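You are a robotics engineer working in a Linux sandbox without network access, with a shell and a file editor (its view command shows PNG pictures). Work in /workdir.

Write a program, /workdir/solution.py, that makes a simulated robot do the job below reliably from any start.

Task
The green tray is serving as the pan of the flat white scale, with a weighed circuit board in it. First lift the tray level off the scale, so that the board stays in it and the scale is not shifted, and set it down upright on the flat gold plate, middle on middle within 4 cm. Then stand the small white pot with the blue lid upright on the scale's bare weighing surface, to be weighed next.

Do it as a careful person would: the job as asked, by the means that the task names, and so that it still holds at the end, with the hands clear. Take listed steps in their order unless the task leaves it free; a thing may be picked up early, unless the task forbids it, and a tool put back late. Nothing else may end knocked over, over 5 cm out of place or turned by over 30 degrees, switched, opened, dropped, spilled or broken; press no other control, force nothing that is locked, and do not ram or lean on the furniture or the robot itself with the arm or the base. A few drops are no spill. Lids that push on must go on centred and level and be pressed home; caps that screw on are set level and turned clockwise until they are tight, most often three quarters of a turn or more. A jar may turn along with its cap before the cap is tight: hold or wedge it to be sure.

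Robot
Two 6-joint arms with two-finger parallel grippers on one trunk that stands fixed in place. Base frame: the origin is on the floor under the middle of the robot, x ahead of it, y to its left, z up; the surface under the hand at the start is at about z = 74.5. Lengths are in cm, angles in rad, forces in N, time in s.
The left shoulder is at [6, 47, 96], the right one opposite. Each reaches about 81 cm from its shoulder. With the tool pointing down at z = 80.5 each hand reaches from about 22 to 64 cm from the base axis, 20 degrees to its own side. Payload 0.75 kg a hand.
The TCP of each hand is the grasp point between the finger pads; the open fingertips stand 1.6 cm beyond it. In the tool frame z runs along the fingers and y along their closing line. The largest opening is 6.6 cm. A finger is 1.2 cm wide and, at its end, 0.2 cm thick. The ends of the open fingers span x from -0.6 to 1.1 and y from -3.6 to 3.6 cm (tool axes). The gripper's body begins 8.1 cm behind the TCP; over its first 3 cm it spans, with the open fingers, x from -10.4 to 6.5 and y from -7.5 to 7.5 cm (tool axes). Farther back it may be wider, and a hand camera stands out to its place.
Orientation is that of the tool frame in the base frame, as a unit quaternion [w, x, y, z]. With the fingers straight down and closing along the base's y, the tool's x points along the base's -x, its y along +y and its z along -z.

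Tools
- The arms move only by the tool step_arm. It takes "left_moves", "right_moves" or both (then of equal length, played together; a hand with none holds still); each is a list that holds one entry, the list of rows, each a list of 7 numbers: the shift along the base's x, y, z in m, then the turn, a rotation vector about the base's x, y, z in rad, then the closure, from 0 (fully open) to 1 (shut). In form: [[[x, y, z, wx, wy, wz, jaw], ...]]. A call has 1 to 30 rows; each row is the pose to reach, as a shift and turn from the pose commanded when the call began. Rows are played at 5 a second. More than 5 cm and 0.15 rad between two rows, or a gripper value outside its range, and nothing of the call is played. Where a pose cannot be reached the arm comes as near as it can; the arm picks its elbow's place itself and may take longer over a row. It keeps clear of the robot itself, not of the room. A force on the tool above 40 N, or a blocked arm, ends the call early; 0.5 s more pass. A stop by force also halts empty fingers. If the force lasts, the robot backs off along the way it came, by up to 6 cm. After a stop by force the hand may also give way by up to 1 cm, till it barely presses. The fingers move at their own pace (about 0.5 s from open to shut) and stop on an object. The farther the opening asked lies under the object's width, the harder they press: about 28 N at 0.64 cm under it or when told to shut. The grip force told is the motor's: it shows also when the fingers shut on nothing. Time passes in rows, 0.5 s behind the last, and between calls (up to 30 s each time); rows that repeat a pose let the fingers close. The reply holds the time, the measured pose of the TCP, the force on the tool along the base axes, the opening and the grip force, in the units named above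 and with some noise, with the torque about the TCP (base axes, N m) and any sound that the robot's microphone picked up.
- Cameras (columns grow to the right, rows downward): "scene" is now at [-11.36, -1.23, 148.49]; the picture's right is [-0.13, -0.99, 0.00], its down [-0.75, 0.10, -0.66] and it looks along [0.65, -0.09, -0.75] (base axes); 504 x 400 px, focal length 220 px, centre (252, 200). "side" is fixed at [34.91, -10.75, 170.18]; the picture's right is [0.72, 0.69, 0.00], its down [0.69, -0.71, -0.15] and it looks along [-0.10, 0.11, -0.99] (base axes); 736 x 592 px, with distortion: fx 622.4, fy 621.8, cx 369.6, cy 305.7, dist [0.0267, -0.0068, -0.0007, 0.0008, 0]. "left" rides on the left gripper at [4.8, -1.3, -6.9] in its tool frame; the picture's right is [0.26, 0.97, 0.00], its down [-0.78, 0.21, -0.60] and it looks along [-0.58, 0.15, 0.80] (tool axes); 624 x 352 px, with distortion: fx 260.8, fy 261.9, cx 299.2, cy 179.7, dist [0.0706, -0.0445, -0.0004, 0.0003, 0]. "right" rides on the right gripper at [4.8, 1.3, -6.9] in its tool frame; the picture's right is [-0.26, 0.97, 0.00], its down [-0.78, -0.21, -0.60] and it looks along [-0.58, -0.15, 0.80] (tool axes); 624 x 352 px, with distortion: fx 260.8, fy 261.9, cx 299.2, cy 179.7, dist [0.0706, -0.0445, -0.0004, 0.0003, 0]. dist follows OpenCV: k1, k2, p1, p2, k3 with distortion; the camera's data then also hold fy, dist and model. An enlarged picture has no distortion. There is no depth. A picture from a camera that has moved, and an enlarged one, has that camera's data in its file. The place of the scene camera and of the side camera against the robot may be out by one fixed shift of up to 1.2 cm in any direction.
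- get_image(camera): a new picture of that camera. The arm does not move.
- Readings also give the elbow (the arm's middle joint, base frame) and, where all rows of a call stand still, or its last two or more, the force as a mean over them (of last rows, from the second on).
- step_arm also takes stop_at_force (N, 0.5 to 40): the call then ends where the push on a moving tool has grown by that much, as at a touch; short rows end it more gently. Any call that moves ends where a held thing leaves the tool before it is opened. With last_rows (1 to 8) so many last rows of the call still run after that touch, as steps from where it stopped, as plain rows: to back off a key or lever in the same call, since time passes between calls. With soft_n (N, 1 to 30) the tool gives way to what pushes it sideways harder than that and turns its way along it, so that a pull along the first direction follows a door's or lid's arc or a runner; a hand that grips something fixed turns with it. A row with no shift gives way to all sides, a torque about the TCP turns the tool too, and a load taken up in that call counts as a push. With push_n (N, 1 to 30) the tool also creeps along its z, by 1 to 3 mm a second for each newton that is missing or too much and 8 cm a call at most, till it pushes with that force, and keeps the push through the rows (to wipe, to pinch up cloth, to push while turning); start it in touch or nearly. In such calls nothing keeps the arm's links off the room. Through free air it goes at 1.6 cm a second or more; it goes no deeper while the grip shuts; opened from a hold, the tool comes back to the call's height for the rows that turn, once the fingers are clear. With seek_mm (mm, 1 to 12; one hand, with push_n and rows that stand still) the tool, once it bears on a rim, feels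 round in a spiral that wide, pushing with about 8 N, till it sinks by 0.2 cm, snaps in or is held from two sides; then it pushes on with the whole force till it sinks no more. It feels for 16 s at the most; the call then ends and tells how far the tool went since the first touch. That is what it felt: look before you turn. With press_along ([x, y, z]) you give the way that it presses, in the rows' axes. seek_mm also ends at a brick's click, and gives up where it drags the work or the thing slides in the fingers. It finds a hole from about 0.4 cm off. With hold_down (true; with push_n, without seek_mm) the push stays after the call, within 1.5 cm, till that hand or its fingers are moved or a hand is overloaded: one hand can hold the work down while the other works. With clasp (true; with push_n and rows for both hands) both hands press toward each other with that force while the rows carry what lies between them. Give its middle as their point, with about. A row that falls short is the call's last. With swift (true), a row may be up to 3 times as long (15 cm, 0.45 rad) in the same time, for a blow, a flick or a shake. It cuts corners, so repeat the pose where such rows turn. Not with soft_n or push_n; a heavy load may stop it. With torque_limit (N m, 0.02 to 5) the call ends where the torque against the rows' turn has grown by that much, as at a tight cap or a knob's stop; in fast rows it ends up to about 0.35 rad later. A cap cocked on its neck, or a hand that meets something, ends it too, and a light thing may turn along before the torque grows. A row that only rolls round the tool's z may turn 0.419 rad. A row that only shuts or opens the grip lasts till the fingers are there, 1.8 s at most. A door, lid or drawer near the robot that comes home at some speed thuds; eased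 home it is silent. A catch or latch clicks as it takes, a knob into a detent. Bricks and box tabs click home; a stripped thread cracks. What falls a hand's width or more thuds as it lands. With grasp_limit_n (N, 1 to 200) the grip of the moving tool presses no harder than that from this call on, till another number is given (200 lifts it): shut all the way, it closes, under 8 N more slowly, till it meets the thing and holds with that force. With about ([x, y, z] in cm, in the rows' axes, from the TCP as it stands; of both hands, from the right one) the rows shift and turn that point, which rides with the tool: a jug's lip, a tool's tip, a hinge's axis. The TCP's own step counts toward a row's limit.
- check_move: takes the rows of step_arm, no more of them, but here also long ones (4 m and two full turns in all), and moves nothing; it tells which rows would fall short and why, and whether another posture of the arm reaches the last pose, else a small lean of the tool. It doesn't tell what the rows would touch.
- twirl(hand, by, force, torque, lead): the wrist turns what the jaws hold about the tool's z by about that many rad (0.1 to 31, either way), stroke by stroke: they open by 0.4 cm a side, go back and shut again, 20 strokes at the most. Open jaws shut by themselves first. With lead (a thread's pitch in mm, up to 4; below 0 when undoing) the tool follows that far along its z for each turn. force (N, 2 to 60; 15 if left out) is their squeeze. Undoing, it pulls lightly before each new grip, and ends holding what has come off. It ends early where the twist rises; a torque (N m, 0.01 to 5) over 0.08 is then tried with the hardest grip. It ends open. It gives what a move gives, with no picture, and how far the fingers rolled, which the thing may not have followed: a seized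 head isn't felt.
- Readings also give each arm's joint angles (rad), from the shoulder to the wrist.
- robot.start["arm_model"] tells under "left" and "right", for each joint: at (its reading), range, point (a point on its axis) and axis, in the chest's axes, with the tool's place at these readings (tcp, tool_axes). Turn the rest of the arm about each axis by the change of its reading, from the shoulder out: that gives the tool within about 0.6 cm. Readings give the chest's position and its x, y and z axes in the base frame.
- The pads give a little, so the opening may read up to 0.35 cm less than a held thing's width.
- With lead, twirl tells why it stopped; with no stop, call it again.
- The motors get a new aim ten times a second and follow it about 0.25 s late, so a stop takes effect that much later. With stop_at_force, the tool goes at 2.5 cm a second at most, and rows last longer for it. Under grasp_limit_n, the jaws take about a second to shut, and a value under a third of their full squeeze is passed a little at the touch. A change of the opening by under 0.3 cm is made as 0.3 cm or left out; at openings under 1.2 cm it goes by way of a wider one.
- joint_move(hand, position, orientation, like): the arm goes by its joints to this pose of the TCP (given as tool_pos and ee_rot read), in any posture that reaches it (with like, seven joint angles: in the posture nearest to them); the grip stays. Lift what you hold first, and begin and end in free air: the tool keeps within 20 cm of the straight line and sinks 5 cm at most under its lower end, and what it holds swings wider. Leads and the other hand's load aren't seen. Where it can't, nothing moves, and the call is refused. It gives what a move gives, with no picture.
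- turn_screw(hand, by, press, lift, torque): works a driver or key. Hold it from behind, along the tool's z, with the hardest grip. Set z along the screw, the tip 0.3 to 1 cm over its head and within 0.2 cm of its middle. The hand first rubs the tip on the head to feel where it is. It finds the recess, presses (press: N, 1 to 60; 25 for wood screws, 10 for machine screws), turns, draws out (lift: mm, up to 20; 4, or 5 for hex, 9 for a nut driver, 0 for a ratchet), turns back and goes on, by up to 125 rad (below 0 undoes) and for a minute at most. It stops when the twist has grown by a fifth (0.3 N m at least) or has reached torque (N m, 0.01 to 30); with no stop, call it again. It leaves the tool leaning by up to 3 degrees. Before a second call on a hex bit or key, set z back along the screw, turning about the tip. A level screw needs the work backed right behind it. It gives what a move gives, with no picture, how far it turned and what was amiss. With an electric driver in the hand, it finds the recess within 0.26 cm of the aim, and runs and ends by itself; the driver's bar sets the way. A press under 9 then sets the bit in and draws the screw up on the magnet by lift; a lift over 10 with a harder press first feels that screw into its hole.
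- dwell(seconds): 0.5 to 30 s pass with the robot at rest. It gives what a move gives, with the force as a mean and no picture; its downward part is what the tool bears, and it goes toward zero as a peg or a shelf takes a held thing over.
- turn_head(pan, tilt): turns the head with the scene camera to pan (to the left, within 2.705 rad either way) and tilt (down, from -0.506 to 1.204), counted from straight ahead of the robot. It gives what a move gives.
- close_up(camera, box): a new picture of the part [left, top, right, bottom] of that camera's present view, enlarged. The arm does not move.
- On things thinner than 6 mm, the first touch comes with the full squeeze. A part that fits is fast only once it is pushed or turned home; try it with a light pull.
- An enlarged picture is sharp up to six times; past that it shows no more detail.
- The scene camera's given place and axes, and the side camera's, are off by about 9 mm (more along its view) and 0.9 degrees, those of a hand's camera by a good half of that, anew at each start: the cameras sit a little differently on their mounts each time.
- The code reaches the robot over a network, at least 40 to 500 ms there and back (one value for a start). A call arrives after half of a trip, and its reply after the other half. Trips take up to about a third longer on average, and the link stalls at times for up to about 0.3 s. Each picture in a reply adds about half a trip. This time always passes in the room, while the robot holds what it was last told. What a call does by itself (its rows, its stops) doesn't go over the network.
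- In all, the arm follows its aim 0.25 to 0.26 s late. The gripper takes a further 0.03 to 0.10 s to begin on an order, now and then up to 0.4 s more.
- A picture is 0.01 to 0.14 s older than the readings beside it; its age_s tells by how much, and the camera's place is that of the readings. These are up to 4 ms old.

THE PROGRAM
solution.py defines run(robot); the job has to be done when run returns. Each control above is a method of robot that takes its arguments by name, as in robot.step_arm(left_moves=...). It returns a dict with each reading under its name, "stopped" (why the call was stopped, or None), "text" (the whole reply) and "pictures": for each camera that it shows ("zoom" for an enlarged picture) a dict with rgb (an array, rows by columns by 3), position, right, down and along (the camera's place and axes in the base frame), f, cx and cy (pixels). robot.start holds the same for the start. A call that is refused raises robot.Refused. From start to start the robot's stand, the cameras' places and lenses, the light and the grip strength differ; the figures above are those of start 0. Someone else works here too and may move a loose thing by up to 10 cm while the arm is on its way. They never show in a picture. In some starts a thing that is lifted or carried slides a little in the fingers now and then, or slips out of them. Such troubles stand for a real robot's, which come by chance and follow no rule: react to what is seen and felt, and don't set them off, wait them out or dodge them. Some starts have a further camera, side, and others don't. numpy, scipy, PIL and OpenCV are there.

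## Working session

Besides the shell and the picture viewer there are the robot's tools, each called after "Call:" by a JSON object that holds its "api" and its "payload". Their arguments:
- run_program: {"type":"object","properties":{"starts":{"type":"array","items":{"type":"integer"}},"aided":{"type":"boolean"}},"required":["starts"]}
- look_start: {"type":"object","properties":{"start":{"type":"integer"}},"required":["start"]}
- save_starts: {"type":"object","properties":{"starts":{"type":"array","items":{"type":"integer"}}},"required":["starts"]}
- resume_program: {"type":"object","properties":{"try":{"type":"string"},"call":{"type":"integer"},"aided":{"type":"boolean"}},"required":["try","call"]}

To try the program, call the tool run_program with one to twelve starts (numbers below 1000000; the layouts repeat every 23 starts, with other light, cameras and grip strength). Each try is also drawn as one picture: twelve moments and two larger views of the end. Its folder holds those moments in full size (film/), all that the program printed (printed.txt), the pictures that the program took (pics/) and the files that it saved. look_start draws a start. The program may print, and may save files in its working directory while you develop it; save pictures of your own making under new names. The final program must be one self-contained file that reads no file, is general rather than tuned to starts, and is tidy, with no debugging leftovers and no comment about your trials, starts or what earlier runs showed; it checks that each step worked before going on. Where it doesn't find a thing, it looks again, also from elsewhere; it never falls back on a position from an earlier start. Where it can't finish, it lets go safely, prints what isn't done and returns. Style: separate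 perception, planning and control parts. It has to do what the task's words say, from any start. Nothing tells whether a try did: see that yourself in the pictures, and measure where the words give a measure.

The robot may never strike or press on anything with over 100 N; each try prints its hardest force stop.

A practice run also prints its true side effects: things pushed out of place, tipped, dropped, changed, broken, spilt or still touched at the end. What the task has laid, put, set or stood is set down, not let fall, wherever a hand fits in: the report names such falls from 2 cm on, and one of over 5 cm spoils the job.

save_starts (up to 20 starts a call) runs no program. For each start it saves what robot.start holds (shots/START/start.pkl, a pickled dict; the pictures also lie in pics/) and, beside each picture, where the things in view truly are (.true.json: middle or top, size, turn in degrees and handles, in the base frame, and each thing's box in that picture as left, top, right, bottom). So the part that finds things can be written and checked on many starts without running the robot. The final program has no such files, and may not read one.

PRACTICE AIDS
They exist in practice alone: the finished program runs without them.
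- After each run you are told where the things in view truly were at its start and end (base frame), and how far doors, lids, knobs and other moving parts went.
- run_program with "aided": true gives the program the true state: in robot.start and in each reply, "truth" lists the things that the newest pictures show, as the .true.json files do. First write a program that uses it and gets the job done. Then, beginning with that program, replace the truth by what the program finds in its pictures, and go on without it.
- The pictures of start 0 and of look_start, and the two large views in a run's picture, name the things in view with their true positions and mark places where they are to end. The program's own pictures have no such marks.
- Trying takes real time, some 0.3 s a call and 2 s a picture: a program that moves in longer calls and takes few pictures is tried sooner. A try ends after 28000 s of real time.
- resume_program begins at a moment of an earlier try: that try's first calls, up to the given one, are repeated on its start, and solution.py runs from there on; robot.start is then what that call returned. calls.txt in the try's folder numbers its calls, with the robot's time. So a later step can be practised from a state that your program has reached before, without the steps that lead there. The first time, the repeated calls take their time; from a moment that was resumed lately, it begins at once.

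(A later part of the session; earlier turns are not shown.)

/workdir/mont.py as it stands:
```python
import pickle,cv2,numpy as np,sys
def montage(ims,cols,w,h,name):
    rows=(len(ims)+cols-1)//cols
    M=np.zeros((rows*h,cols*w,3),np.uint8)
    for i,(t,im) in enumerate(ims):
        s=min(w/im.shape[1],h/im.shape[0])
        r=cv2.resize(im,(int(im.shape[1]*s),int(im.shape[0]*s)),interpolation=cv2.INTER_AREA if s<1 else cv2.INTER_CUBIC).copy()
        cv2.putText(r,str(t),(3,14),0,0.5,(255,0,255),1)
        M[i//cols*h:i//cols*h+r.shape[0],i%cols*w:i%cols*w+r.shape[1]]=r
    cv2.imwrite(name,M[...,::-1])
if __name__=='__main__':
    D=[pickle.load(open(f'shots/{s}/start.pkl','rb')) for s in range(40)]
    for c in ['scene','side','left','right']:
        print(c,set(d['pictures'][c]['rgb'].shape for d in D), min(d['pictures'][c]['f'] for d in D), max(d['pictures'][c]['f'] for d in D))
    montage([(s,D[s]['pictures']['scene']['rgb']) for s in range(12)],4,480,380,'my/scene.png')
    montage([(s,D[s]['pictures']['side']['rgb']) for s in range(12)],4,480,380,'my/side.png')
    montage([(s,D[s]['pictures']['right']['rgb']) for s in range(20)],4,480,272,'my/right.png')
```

View /workdir/my/a.png

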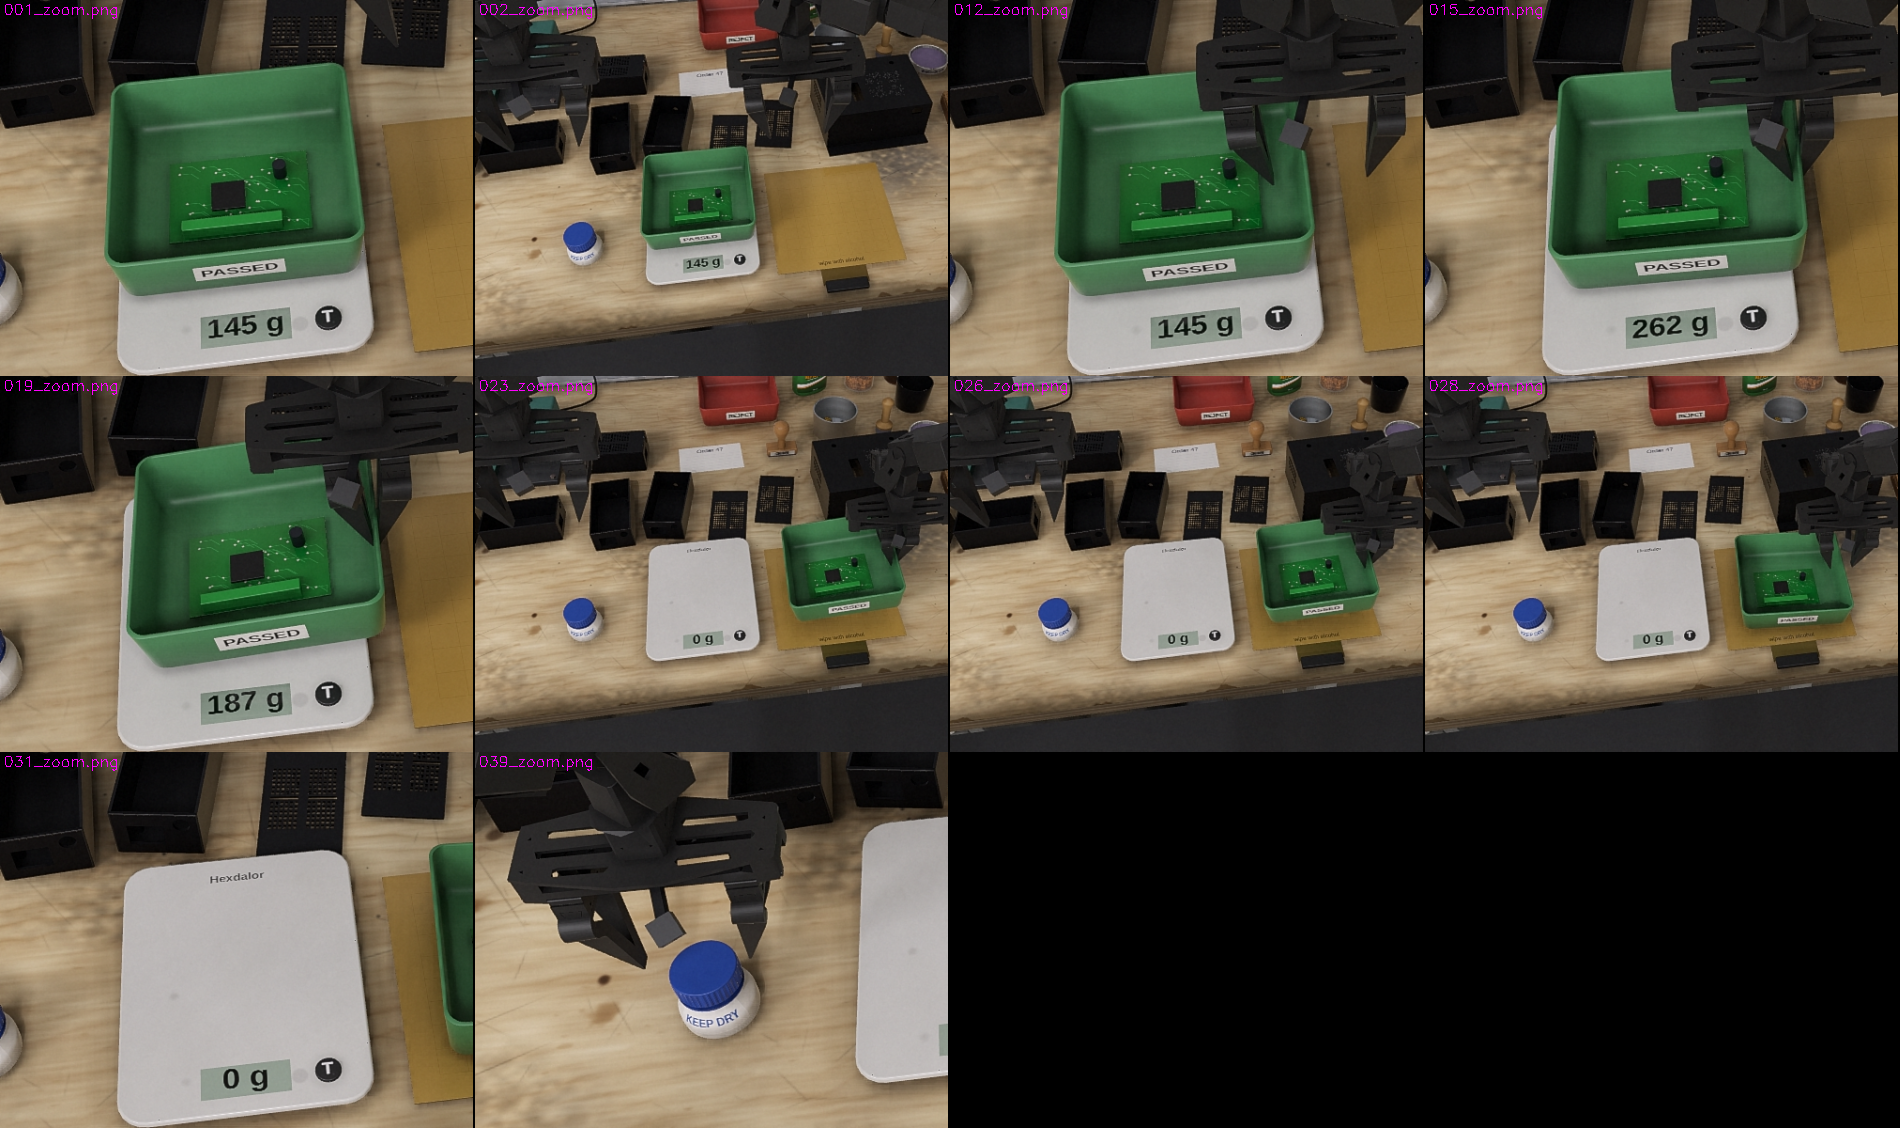

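View /workdir/my/b.png

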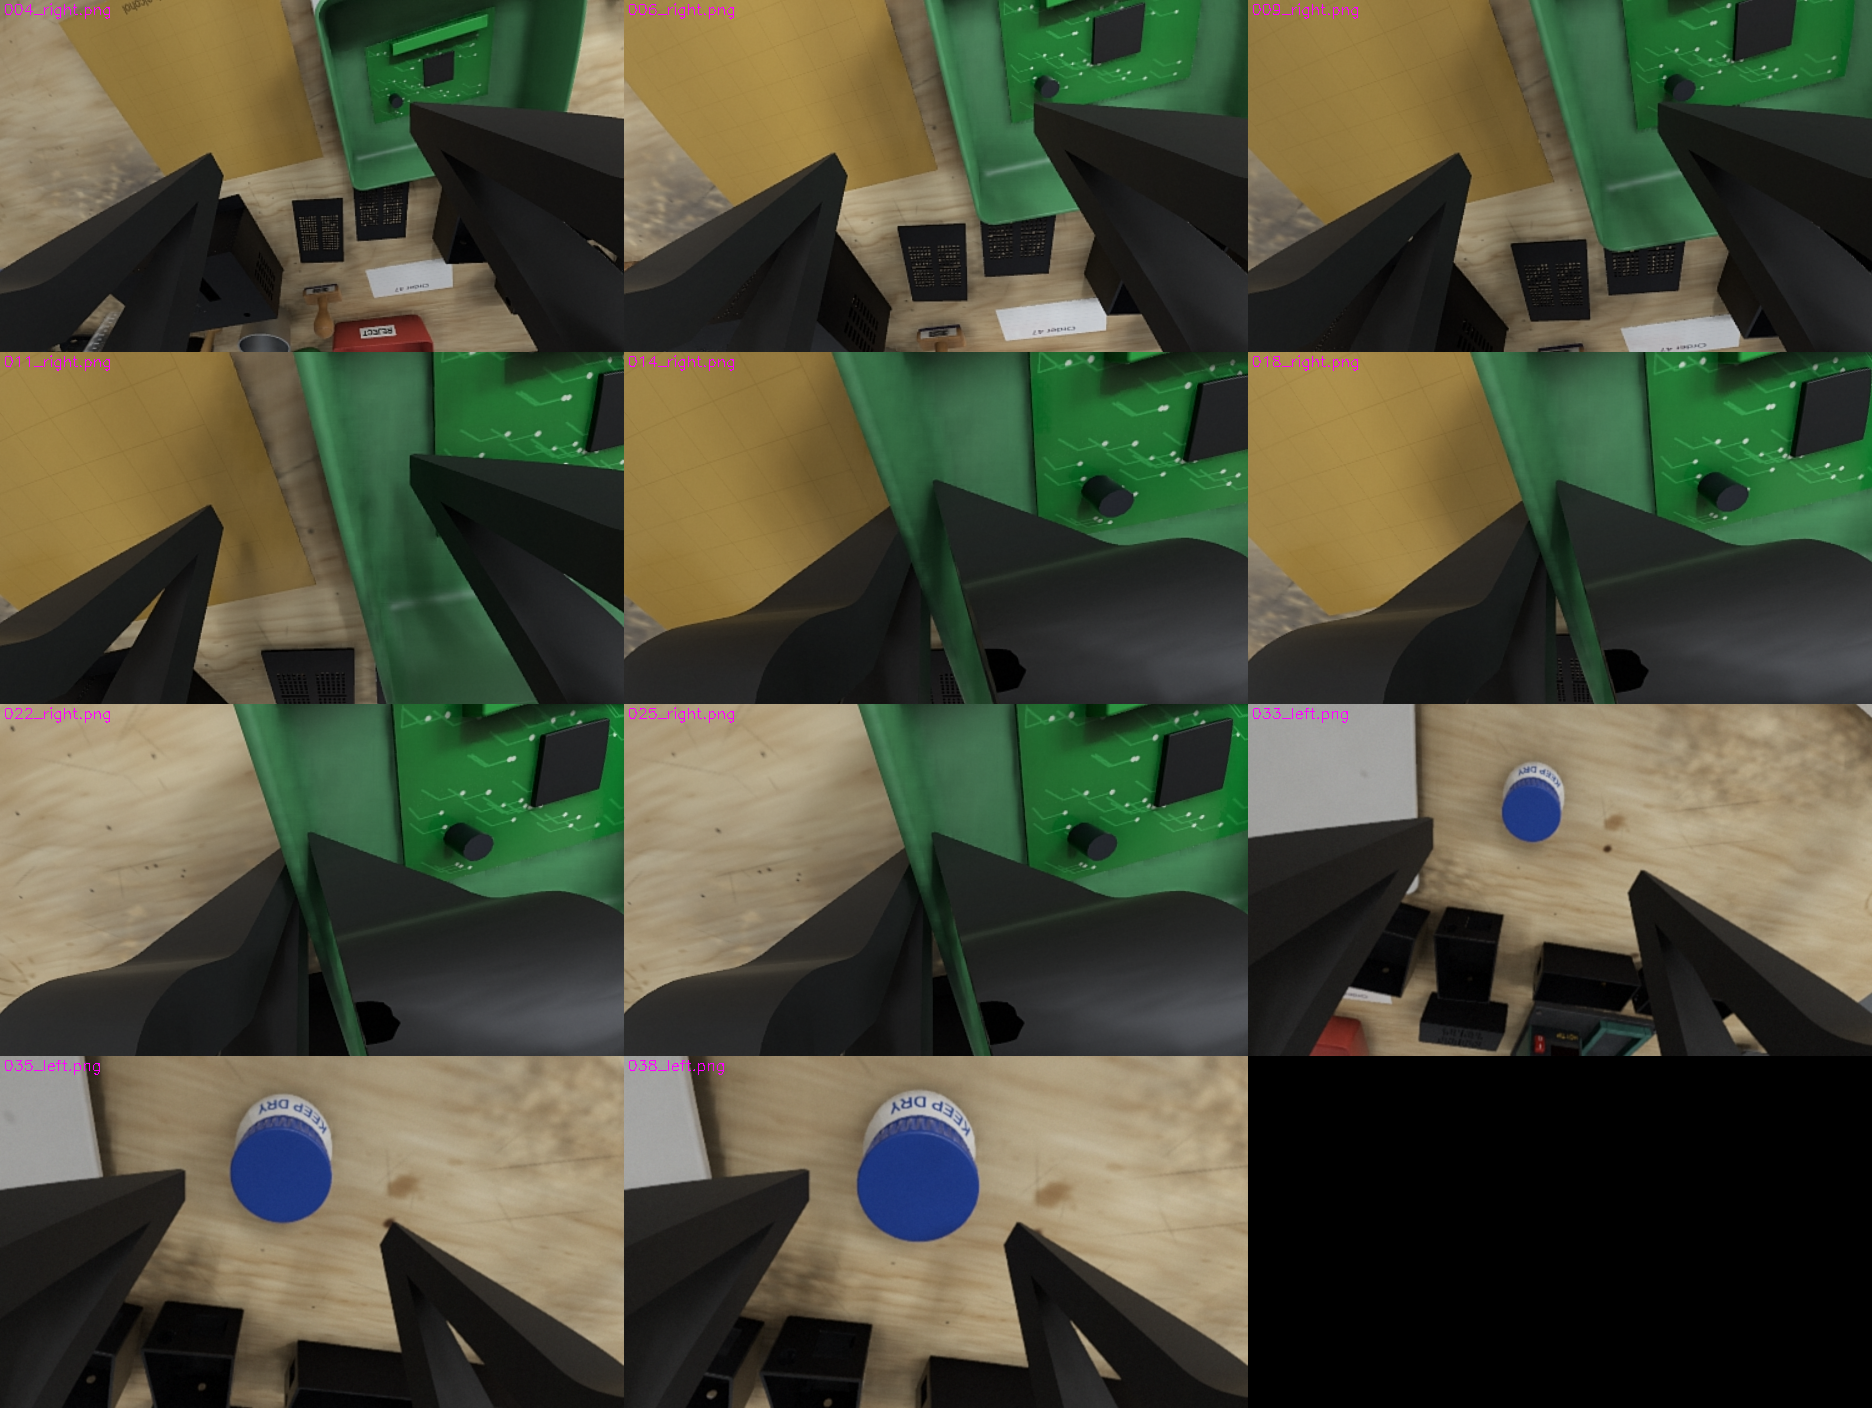

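```bash
cd /workdir; python3 -c "
import cv2,numpy as np
a=cv2.imread('runs/003_start0/pics/038_left.png');b=cv2.imread('runs/003_start0/pics/011_right.png')
m=np.vstack([a,b]);m=(255*(m/255.)**0.6).astype(np.uint8)
cv2.imwrite('my/a.png',cv2.resize(m,None,fx=2,fy=2,interpolation=cv2.INTER_CUBIC))
a=cv2.imread('runs/003_start0/pics/001_zoom.png')[50:400,90:420];b=cv2.imread('runs/003_start0/pics/039_zoom.png')[165:340,170:335]
cv2.imwrite('my/b.png',np.hstack([cv2.resize(a,None,fx=2.4,fy=2.4,interpolation=cv2.INTER_CUBIC),cv2.resize(b,None,fx=4.8,fy=4.8,interpolation=cv2.INTER_CUBIC)]))
"; cat runs/003_start0/pics/001_zoom.json runs/003_start0/pics/002_zoom.json runs/003_start0/pics/011_right.json
```

```text
{"position": [-11.36, -1.23, 148.49], "right": [-0.131, -0.9914, 0.0], "down": [-0.7479, 0.0989, -0.6565], "along": [0.6508, -0.086, -0.7544], "f": 1314.5, "cx": 455.0, "cy": 101.5, "age_s": 0.047}{"position": [-11.36, -1.23, 148.49], "right": [-0.1311, -0.9914, 0.0], "down": [-0.7479, 0.0989, -0.6565], "along": [0.6508, -0.086, -0.7544], "f": 584.0, "cx": 328.9, "cy": 170.8, "age_s": 0.049}{"position": [37.08, -2.33, 86.59], "right": [0.2502, 0.9682, 0.0015], "down": [0.78, -0.2024, 0.5922], "along": [0.5736, -0.147, -0.8058], "f": 260.8, "cx": 299.2, "cy": 179.7, "fy": 261.9, "dist": [0.0706, -0.0445, -0.0004, 0.0003, 0], "model": "radial", "age_s": 0.025}
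```

View /workdir/my/a.png

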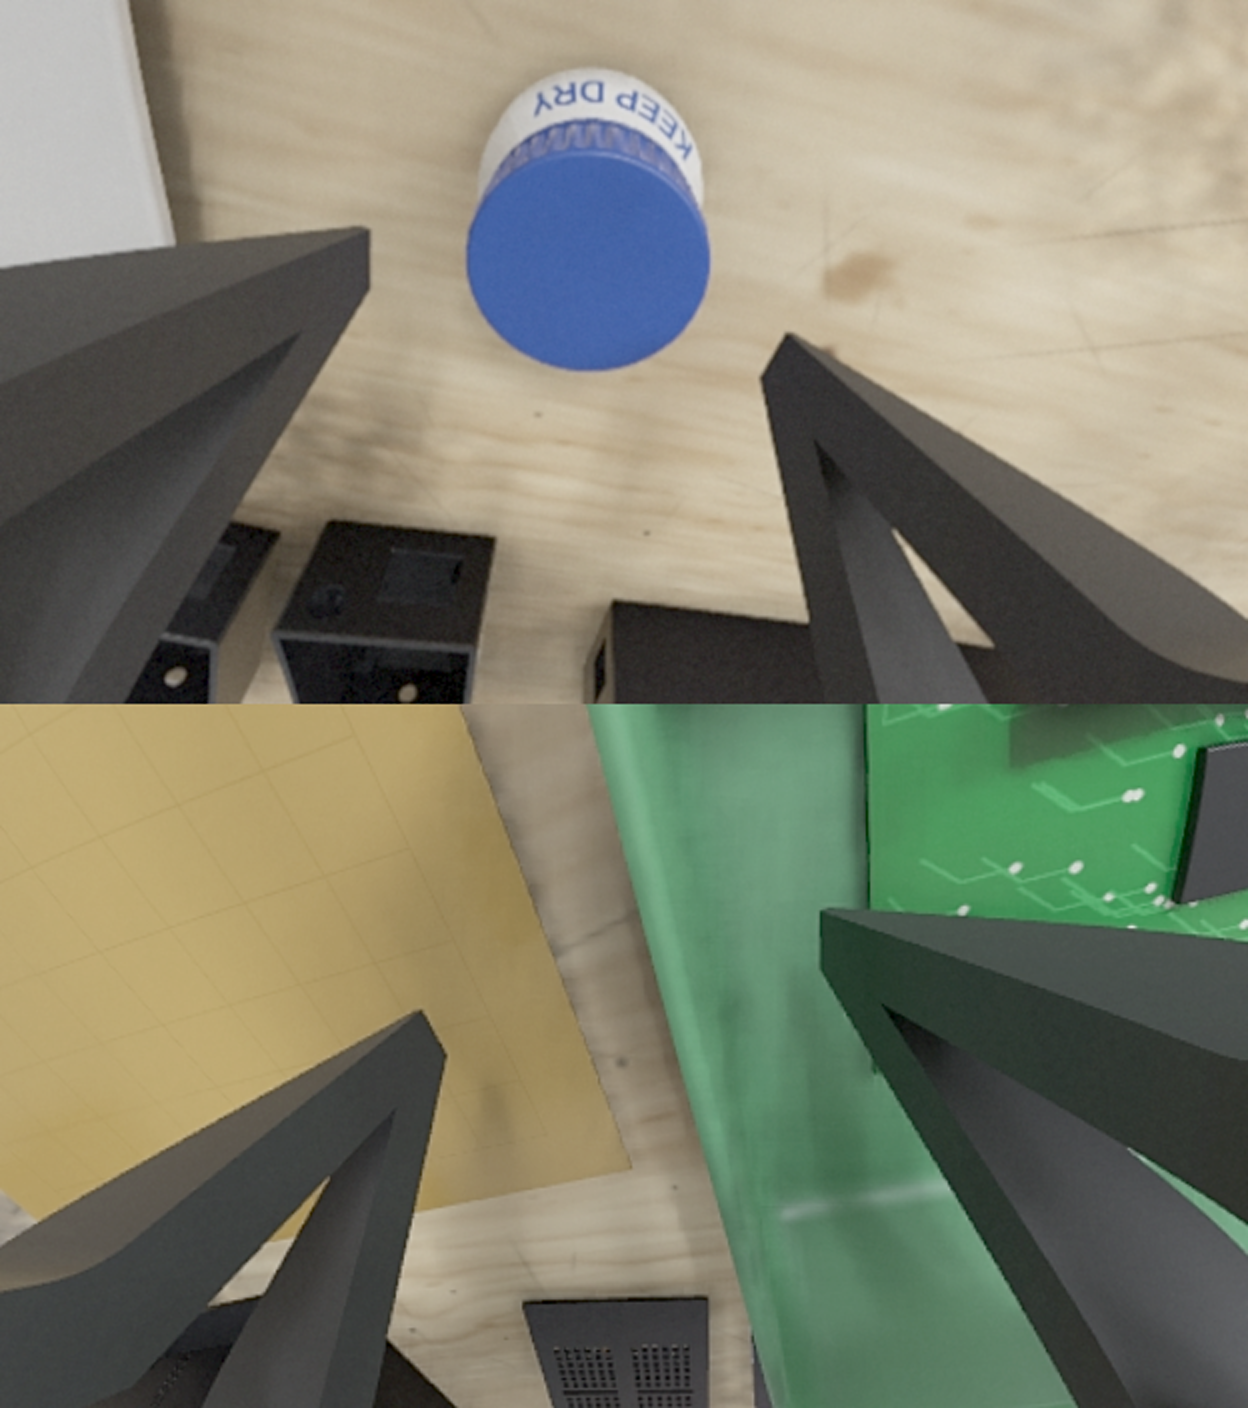

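View /workdir/my/b.png

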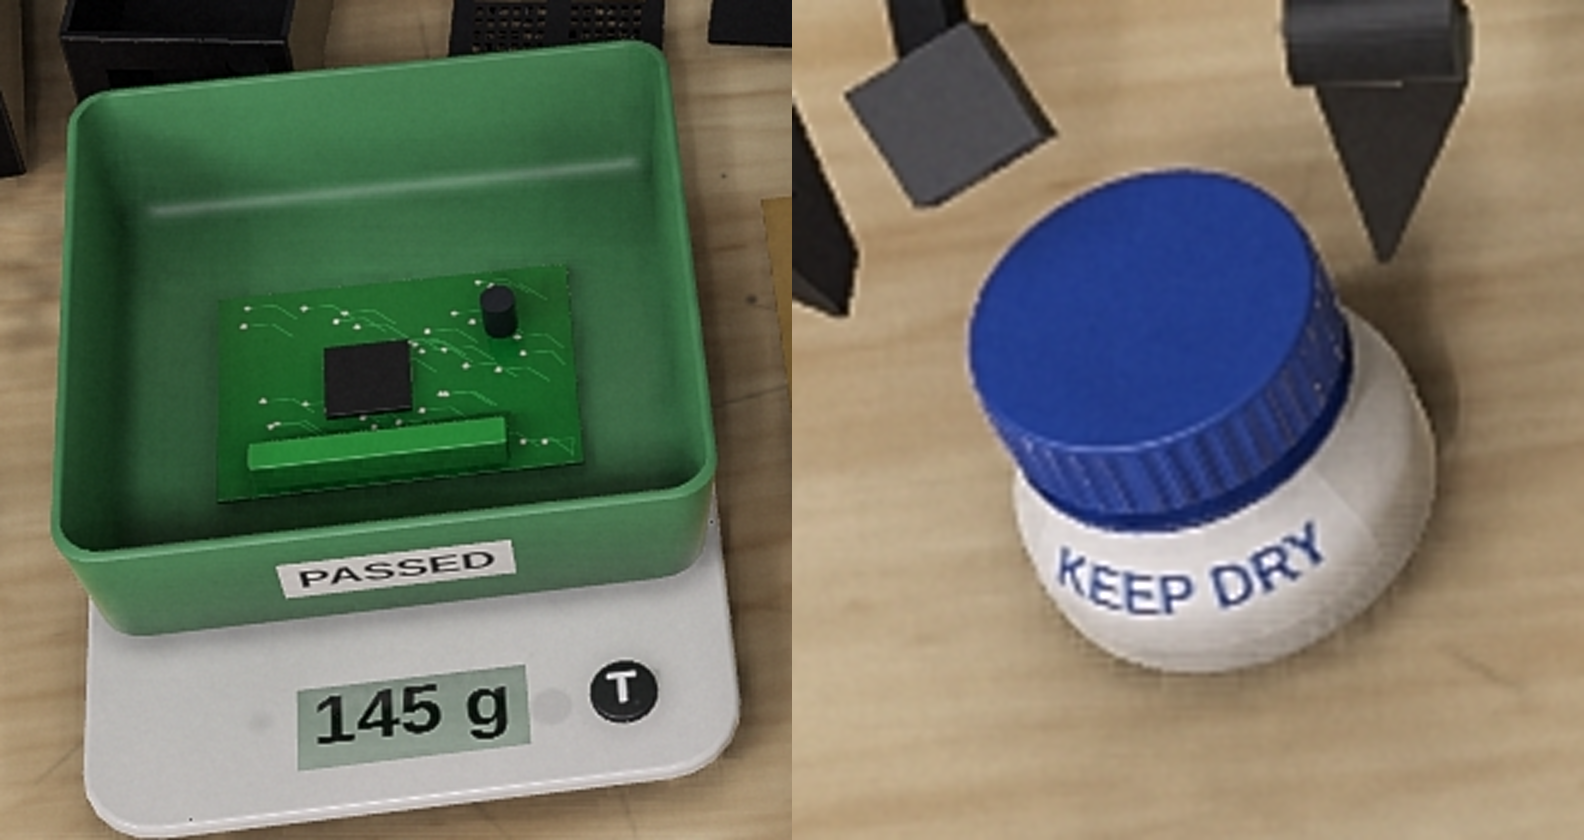

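```bash
cd /workdir; cat > common.py <<'E'
import pickle,json,glob,numpy as np,cv2
def load(s):
    d=pickle.load(open(f'shots/{s}/start.pkl','rb'))
    T={}
    for f in glob.glob(f'shots/{s}/pics/*.true.json'):
        for t in json.load(open(f))['things']: T[t['name']]=t
    return d,T
def proj(c,p):
    d=np.array(p)-c['position']; z=d@c['along']; return np.stack([c['cx']+c['f']*(d@c['right'])/z,c['cy']+c['f']*(d@c['down'])/z],-1)
E
python3 - <<'E'
from common import *
np.set_printoptions(precision=2,suppress=True,linewidth=220)
for s in range(40):
    d,T=load(s); c=d['pictures']['scene']; im=cv2.blur(c['rgb'],(3,3)).astype(float)
    t=np.array(T['green parts tray']['centre'])
    def at(p):
        u=proj(c,t+p).astype(int); return im[u[1],u[0]]
    o=[]
    for n,p in dict(tray=[7,0,0],plate=[-2,-21,-4],wood=[0,30,-4.3],woodR=[-5,-38,-4.3],lid=[-5,18,.5],scale=[-11,6.3,-2.5]).items():
        v=at(p); o.append(f"{n} {v[1]:3.0f} {np.log((v[0]+4)/(v[1]+4)):5.2f} {np.log((v[2]+4)/(v[1]+4)):5.2f}")
    print(s,' | '.join(o))
E
python3 - <<'E'
from common import *
from scipy.spatial.transform import Rotation as Rot
np.set_printoptions(precision=4,suppress=True,linewidth=220)
for h in ['left','right']:
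    A=[]
    for s in range(40):
        d,T=load(s); c=d['pictures'][h]; q=d[h+'_ee_rot']; R=Rot.from_quat([*q[1:],q[0]]).as_matrix()
        A.append(np.r_[R.T@(c['position']-d[h+'_tool_pos']),R.T@c['right'],R.T@c['down'],R.T@c['along'],c['cx'],c['cy'],d[h+'_width']])
    print(np.mean(A,0),np.std(A,0),sep='\n')
E
```

```text
0 tray 110 -0.59 -0.43 | plate 119  0.24 -0.67 | wood 165  0.12 -0.22 | woodR 151  0.12 -0.21 | lid  63 -0.47  0.77 | scale 176  0.02 -0.01
1 tray 136 -0.45 -0.39 | plate 139  0.24 -0.73 | wood 193  0.13 -0.25 | woodR 177  0.12 -0.25 | lid  75 -0.36  0.67 | scale 207  0.02 -0.05
2 tray 136 -0.52 -0.49 | plate 138  0.25 -0.74 | wood 189  0.14 -0.25 | woodR 176  0.13 -0.24 | lid  74 -0.42  0.70 | scale 204  0.04 -0.05
3 tray 158 -0.61 -0.35 | plate 154  0.12 -0.56 | wood 200  0.03 -0.13 | woodR 178  0.04 -0.15 | lid  81 -0.49  0.74 | scale 207 -0.05  0.02
4 tray 108 -0.53 -0.34 | plate 108  0.19 -0.66 | wood 163  0.07 -0.21 | woodR 140  0.08 -0.21 | lid  63 -0.47  0.77 | scale 181 -0.03 -0.01
5 tray 126 -0.60 -0.42 | plate 125  0.20 -0.69 | wood 177  0.07 -0.21 | woodR 158  0.09 -0.21 | lid  66 -0.49  0.74 | scale 187 -0.02 -0.02
6 tray 120 -0.41 -0.35 | plate 127  0.25 -0.70 | wood 161  0.13 -0.25 | woodR 161  0.13 -0.21 | lid  69 -0.40  0.71 | scale 182  0.03 -0.03
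7 tray 139 -0.52 -0.38 | plate 127  0.21 -0.61 | wood 184  0.09 -0.18 | woodR 158  0.12 -0.20 | lid 147  0.09 -0.02 | scale 184  0.04 -0.06
8 tray 155 -0.57 -0.41 | plate 169  0.18 -0.65 | wood 205  0.10 -0.24 | woodR 213  0.08 -0.21 | lid  71 -0.26  0.60 | scale 245 -0.00 -0.02
9 tray 126 -0.54 -0.28 | plate 118  0.19 -0.61 | wood 173  0.07 -0.17 | woodR 162  0.07 -0.15 | lid  76 -0.47  0.76 | scale 190 -0.04  0.04
10 tray 122 -0.60 -0.47 | plate 129  0.23 -0.72 | wood 176  0.12 -0.25 | woodR 160  0.12 -0.23 | lid  64 -0.48  0.74 | scale 193  0.01 -0.03
11 tray 122 -0.49 -0.38 | plate 117  0.23 -0.70 | wood 159  0.13 -0.27 | woodR 157  0.12 -0.25 | lid  59 -0.43  0.72 | scale 187  0.00 -0.04
12 tray 120 -0.56 -0.43 | plate 126  0.23 -0.71 | wood 170  0.12 -0.25 | woodR 163  0.11 -0.22 | lid  64 -0.46  0.75 | scale 190 -0.01 -0.03
13 tray 117 -0.61 -0.44 | plate 126  0.23 -0.66 | wood 176  0.12 -0.21 | woodR 161  0.12 -0.20 | lid  64 -0.44  0.74 | scale 187  0.01 -0.02
14 tray 113 -0.54 -0.38 | plate 111  0.22 -0.68 | wood 151  0.12 -0.26 | woodR 146  0.10 -0.23 | lid  56 -0.43  0.73 | scale 180 -0.02 -0.02
15 tray 141 -0.59 -0.44 | plate 142  0.20 -0.69 | wood 192  0.09 -0.20 | woodR 177  0.08 -0.21 | lid  70 -0.30  0.59 | scale 206 -0.00 -0.03
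16 tray 158 -0.44 -0.39 | plate 149  0.16 -0.66 | wood 203  0.05 -0.17 | woodR 176  0.06 -0.19 | lid 146  0.01  0.09 | scale 199 -0.02 -0.00
17 tray 121 -0.52 -0.40 | plate 127  0.25 -0.69 | wood 176  0.13 -0.22 | woodR 168  0.13 -0.21 | lid  60 -0.35  0.74 | scale 193  0.02 -0.02
18 tray 121 -0.58 -0.42 | plate 130  0.21 -0.69 | wood 184  0.09 -0.21 | woodR 171  0.09 -0.20 | lid  66 -0.49  0.77 | scale 195 -0.01 -0.01
19 tray 144 -0.55 -0.45 | plate 141  0.25 -0.70 | wood 198  0.11 -0.21 | woodR 180  0.12 -0.22 | lid  66 -0.28  0.70 | scale 216  0.03 -0.03
20 tray 118 -0.45 -0.39 | plate 109  0.30 -0.72 | wood 156  0.17 -0.26 | woodR 146  0.16 -0.23 | lid  62 -0.38  0.73 | scale 180  0.04 -0.03
21 tray 123 -0.61 -0.46 | plate 128  0.22 -0.71 | wood 180  0.11 -0.24 | woodR 167  0.11 -0.23 | lid  67 -0.17  0.50 | scale 193 -0.01 -0.04
22 tray 136 -0.55 -0.41 | plate 143  0.23 -0.67 | wood 191  0.12 -0.22 | woodR 181  0.12 -0.21 | lid  72 -0.40  0.75 | scale 215  0.01 -0.03
23 tray 122 -0.55 -0.47 | plate 128  0.24 -0.69 | wood 180  0.12 -0.24 | woodR 159  0.13 -0.25 | lid  61 -0.35  0.72 | scale 196  0.01 -0.04
24 tray 116 -0.55 -0.44 | plate 111  0.28 -0.68 | wood 172  0.14 -0.21 | woodR 155  0.15 -0.22 | lid  66 -0.46  0.79 | scale 184  0.03 -0.01
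25 tray 130 -0.59 -0.42 | plate 137  0.19 -0.70 | wood 187  0.08 -0.22 | woodR 174  0.07 -0.21 | lid  70 -0.50  0.74 | scale 201 -0.02 -0.02
26 tray 125 -0.54 -0.41 | plate 142  0.21 -0.65 | wood 198  0.09 -0.18 | woodR 178  0.09 -0.20 | lid  76 -0.32  0.66 | scale 184  0.05 -0.09
27 tray 109 -0.55 -0.44 | plate 111  0.26 -0.68 | wood 160  0.13 -0.23 | woodR 148  0.12 -0.24 | lid  64 -0.48  0.75 | scale 172  0.02 -0.03
28 tray 123 -0.49 -0.40 | plate 126  0.24 -0.72 | wood 169  0.13 -0.28 | woodR 165  0.12 -0.26 | lid  64 -0.44  0.71 | scale 193  0.01 -0.04
29 tray 114 -0.49 -0.33 | plate 118  0.21 -0.66 | wood 154  0.12 -0.23 | woodR 155  0.10 -0.21 | lid  64 -0.46  0.74 | scale 192 -0.01 -0.01
30 tray 120 -0.60 -0.49 | plate 119  0.22 -0.73 | wood 180  0.12 -0.27 | woodR 154  0.11 -0.27 | lid  66 -0.46  0.78 | scale 191  0.00 -0.06
31 tray 144 -0.54 -0.37 | plate 143  0.17 -0.67 | wood 194  0.05 -0.19 | woodR 186  0.05 -0.20 | lid  67 -0.41  0.68 | scale 192 -0.03 -0.02
32 tray 128 -0.50 -0.38 | plate 117  0.24 -0.68 | wood 170  0.12 -0.26 | woodR 164  0.11 -0.23 | lid  72 -0.48  0.73 | scale 192 -0.01 -0.03
33 tray 105 -0.61 -0.44 | plate 105  0.24 -0.68 | wood 152  0.11 -0.22 | woodR 137  0.12 -0.24 | lid  54 -0.45  0.79 | scale 162  0.00 -0.02
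34 tray 163 -0.56 -0.45 | plate 160  0.17 -0.69 | wood 214  0.06 -0.20 | woodR 193  0.06 -0.22 | lid  82 -0.43  0.66 | scale 218 -0.03 -0.04
35 tray 112 -0.55 -0.52 | plate 118  0.25 -0.78 | wood 157  0.13 -0.30 | woodR 152  0.13 -0.28 | lid  58 -0.41  0.72 | scale 175  0.03 -0.06
36 tray 129 -0.48 -0.44 | plate 123  0.24 -0.70 | wood 177  0.10 -0.23 | woodR 152  0.11 -0.24 | lid  96  0.00  0.26 | scale 183 -0.01 -0.03
37 tray 115 -0.65 -0.45 | plate 115  0.20 -0.70 | wood 164  0.09 -0.23 | woodR 141  0.10 -0.22 | lid  54 -0.48  0.79 | scale 176 -0.03 -0.02
38 tray 126 -0.52 -0.37 | plate 132  0.19 -0.69 | wood 178  0.08 -0.21 | woodR 175  0.08 -0.20 | lid 147  0.06 -0.03 | scale 136  0.07 -0.15
39 tray 166 -0.55 -0.47 | plate 174  0.25 -0.70 | wood 235  0.08 -0.24 | woodR 220  0.13 -0.24 | lid  87 -0.45  0.71 | scale 254  0.00 -0.06
[  4.7711  -1.2675  -6.8861   0.2563   0.9666   0.      -0.7758   0.2058  -0.5964  -0.5765   0.1529   0.8027 299.2    179.7      6.5973]
[0.0599 0.0554 0.0355 0.0011 0.0003 0.0012 0.0007 0.0009 0.001  0.001  0.0014 0.0007 0.     0.     0.0071]
[  4.7764   1.2781  -7.0086  -0.256    0.9667   0.0006  -0.7757  -0.2051  -0.5969  -0.5769  -0.1532   0.8023 299.2    179.7      6.5973]
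[0.0503 0.0514 0.0241 0.0011 0.0003 0.0011 0.0007 0.001  0.0009 0.0009 0.0012 0.0007 0.     0.     0.0071]
```

```bash
cd /workdir; cat > fing.py <<'E'
from common import *
from scipy.spatial.transform import Rotation as Rot
from scipy.optimize import least_squares
from scipy.ndimage import map_coordinates
from mont import montage
np.set_printoptions(precision=3,suppress=True,linewidth=220)
MP={'left':np.array([4.77,-1.27,-6.92]),'right':np.array([4.77,1.27,-6.92])}
MR={'left':np.array([[.2562,.9666,0],[-.7758,.2055,-.5966],[-.5767,.153,.8025]]),'right':np.array([[-.2562,.9666,0],[-.7758,-.2055,-.5966],[-.5767,-.153,.8025]])}
K=np.array([[260.8,0,299.2],[0,261.9,179.7],[0,0,1]]);DI=np.array([0.0706,-0.0445,-0.0004,0.0003,0])
def pr(h,m,P):
    q=(P-MP[h]-m[:3])@(Rot.from_rotvec(m[3:]).as_matrix()@MR[h]).T
    return cv2.projectPoints(q,np.zeros(3),np.zeros(3),K,DI)[0][:,0]-.5
def model(g):
    xa,xb,za,zb,sf,th,so_x,so_y=g
    segs=[]
    for s in(-1,1):
        A=np.array([xa,s*3.3,za]);B=np.array([xb,s*3.3,zb]);O=A+[0,s*th,0]
        for a,b,n in((O+2.2*np.array([so_x,s*so_y,-1]),O,14),(A,B,8),(B,B+2.5*np.array([-sf,0,-1]),14)):
            t=np.linspace(.15,.85,n)[:,None] if n==8 else np.linspace(.05,.95,n)[:,None]
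            segs.append((a+(b-a)*t,np.tile((b-a)*s,(n,1))))
    return np.vstack([s[0] for s in segs]),np.vstack([s[1] for s in segs])
def edges(h,m,g,im,reach):
    P,D=model(g);u=pr(h,m,P);t=pr(h,m,P+.01*D)-u;t/=np.linalg.norm(t,axis=1)[:,None];n=np.c_[-t[:,1],t[:,0]]
    o=np.arange(-reach-3,reach+3.1,.5)
    S=u[:,None]+o[None,:,None]*n[:,None]
    v=map_coordinates(im,[S[...,1],S[...,0]],order=1,mode='nearest')
    d=v[:,4:]-v[:,:-4];oo=o[2:-2]
    k=np.clip(np.argmax(d/(v[:,:-4]+30),1),3,d.shape[1]-4);i=np.arange(len(u))
    k=np.clip(k-3+np.argmax(np.stack([d[i,k+j] for j in range(-3,4)],1),1),1,d.shape[1]-2)
    a,b,c=d[i,k-1],d[i,k],d[i,k+1]
    off=oo[k]+.5*np.clip(.5*(a-c)/(a-2*b+c-1e-6),-1,1)
    return u+off[:,None]*n,n,(b>20)
if __name__=='__main__':
  data=[]
  for s in range(40):
    d,T=load(s)
    for h in('left','right'): data.append((h,cv2.GaussianBlur(d['pictures'][h]['rgb'].max(2).astype(np.float32),(0,0),.7),d['pictures'][h]['rgb']))
  g=np.array([.6,-.6,1.6,1.6,.25,.2,.25,.35]);M=np.zeros((80,6))
  sig=np.array([.4,.4,.4,.006,.006,.006])
  def res(h,m,g,e): return np.r_[((pr(h,m,model(g)[0])-e[0])*e[1]).sum(1)*e[2]]
  for it,reach in enumerate([30,25,20,12,8,5,3,3]):
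    E=[edges(h,M[i],g,im,reach) for i,(h,im,_) in enumerate(data)]
    sc=max(.5,reach/6)
    for gn in range(5):
        H=np.zeros((8+480,)*2);b=np.zeros(488);allr=[]
        for i,(h,im,_) in enumerate(data):
            x=np.r_[g,M[i]];f=lambda x:res(h,x[8:],x[:8],E[i]);r=f(x)
            J=np.stack([(f(x+1e-5*e)-r)/1e-5 for e in np.eye(14)],1);w=1/(1+(r/sc)**2)**2/sc**2
            ix=np.r_[0:8,8+6*i:14+6*i];H[np.ix_(ix,ix)]+=J.T@(J*w[:,None]);b[ix]+=J.T@(w*r)
            H[ix[8:],ix[8:]]+=1/sig**2;b[ix[8:]]+=M[i]/sig**2;allr.append(r[E[i][2]])
        H[range(8),range(8)]+=1
        dx=-np.linalg.solve(H,b);g+=dx[:8];M+=dx[8:].reshape(-1,6)
    print(reach,g,np.median(np.abs(np.concatenate(allr))),M[::2].mean(0),M[1::2].mean(0),M.std(0))
  ims=[]
  for i in range(12):
    h,_,im=data[i];im=im.copy()
    for u in pr(h,M[i],model(g)[0]): cv2.circle(im,tuple(np.round(u).astype(int)),1,(255,0,0),-1)
    ims.append((str(M[i][:3].round(2)),im))
  montage(ims,3,624,352,'my/a.png')
  print(np.array([np.mean(np.abs(r)<1)*len(r)/72 for r in allr]))
  print(np.abs(M).max(0))
  np.save('my/mounts.npy',M)
E
time python3 fing.py
```

```text
30 [ 0.728 -0.343  1.836  1.491  0.172 -0.066  0.187  0.512] 1.2422365458991056 [ 0.04  -0.016 -0.093 -0.     0.     0.   ] [-0.04   0.06   0.093 -0.    -0.    -0.   ] [0.302 0.245 0.352 0.001 0.001 0.002]
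25 [ 0.713 -0.265  1.663  1.728  0.178  0.194  0.22   0.409] 0.6289852309218551 [ 0.041 -0.02  -0.095 -0.     0.     0.001] [-0.041  0.066  0.095 -0.    -0.    -0.001] [0.313 0.283 0.43  0.001 0.001 0.002]
20 [ 0.715 -0.276  1.695  1.72   0.177  0.17   0.207  0.431] 0.44426896265275395 [ 0.043 -0.033 -0.095 -0.     0.     0.001] [-0.043  0.069  0.095 -0.    -0.    -0.001] [0.322 0.291 0.45  0.001 0.001 0.003]
12 [ 0.722 -0.286  1.71   1.728  0.162  0.129  0.213  0.409] 0.29938046250661443 [ 0.044 -0.029 -0.096 -0.     0.     0.001] [-0.044  0.063  0.096 -0.001 -0.001 -0.002] [0.326 0.291 0.464 0.001 0.001 0.004]
8 [ 0.722 -0.301  1.721  1.734  0.137  0.115  0.216  0.398] 0.227454919289126 [ 0.047 -0.03  -0.099 -0.     0.     0.002] [-0.047  0.062  0.099 -0.001 -0.001 -0.003] [0.329 0.291 0.471 0.001 0.001 0.005]
5 [ 0.722 -0.31   1.73   1.739  0.119  0.1    0.218  0.393] 0.17502019189385387 [ 0.046 -0.028 -0.096 -0.     0.     0.002] [-0.046  0.06   0.096 -0.001 -0.001 -0.003] [0.33  0.29  0.476 0.002 0.002 0.005]
3 [ 0.721 -0.312  1.733  1.738  0.114  0.096  0.22   0.388] 0.14500763651429943 [ 0.045 -0.028 -0.095 -0.     0.     0.002] [-0.045  0.06   0.095 -0.001 -0.001 -0.003] [0.33  0.289 0.477 0.002 0.002 0.005]
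3 [ 0.72  -0.314  1.735  1.739  0.112  0.097  0.22   0.386] 0.1390880091493647 [ 0.046 -0.028 -0.095 -0.     0.     0.002] [-0.046  0.058  0.095 -0.001 -0.001 -0.003] [0.331 0.289 0.477 0.002 0.002 0.005]
[0.75  0.833 0.597 0.736 0.5   0.625 0.597 0.764 0.542 0.792 0.667 0.792 0.778 0.639 0.431 0.806 0.444 0.444 0.681 0.778 0.292 0.736 0.292 0.528 0.069 0.333 0.778 0.736 0.278 0.611 0.319 0.722 0.792 0.736 0.389 0.389
 0.486 0.819 0.25  0.722 0.389 0.25  0.167 0.361 0.306 0.806 0.75  0.708 0.5   0.694 0.347 0.528 0.75  0.625 0.236 0.75  0.653 0.514 0.833 0.792 0.528 0.611 0.181 0.667 0.194 0.75  0.514 0.75  0.792 0.694 0.222 0.264
 0.778 0.264 0.278 0.861 0.778 0.556 0.347 0.681]
[0.725 1.196 1.419 0.009 0.007 0.015]
real	0m7.736s
user	0m7.657s
sys	0m0.256s
```

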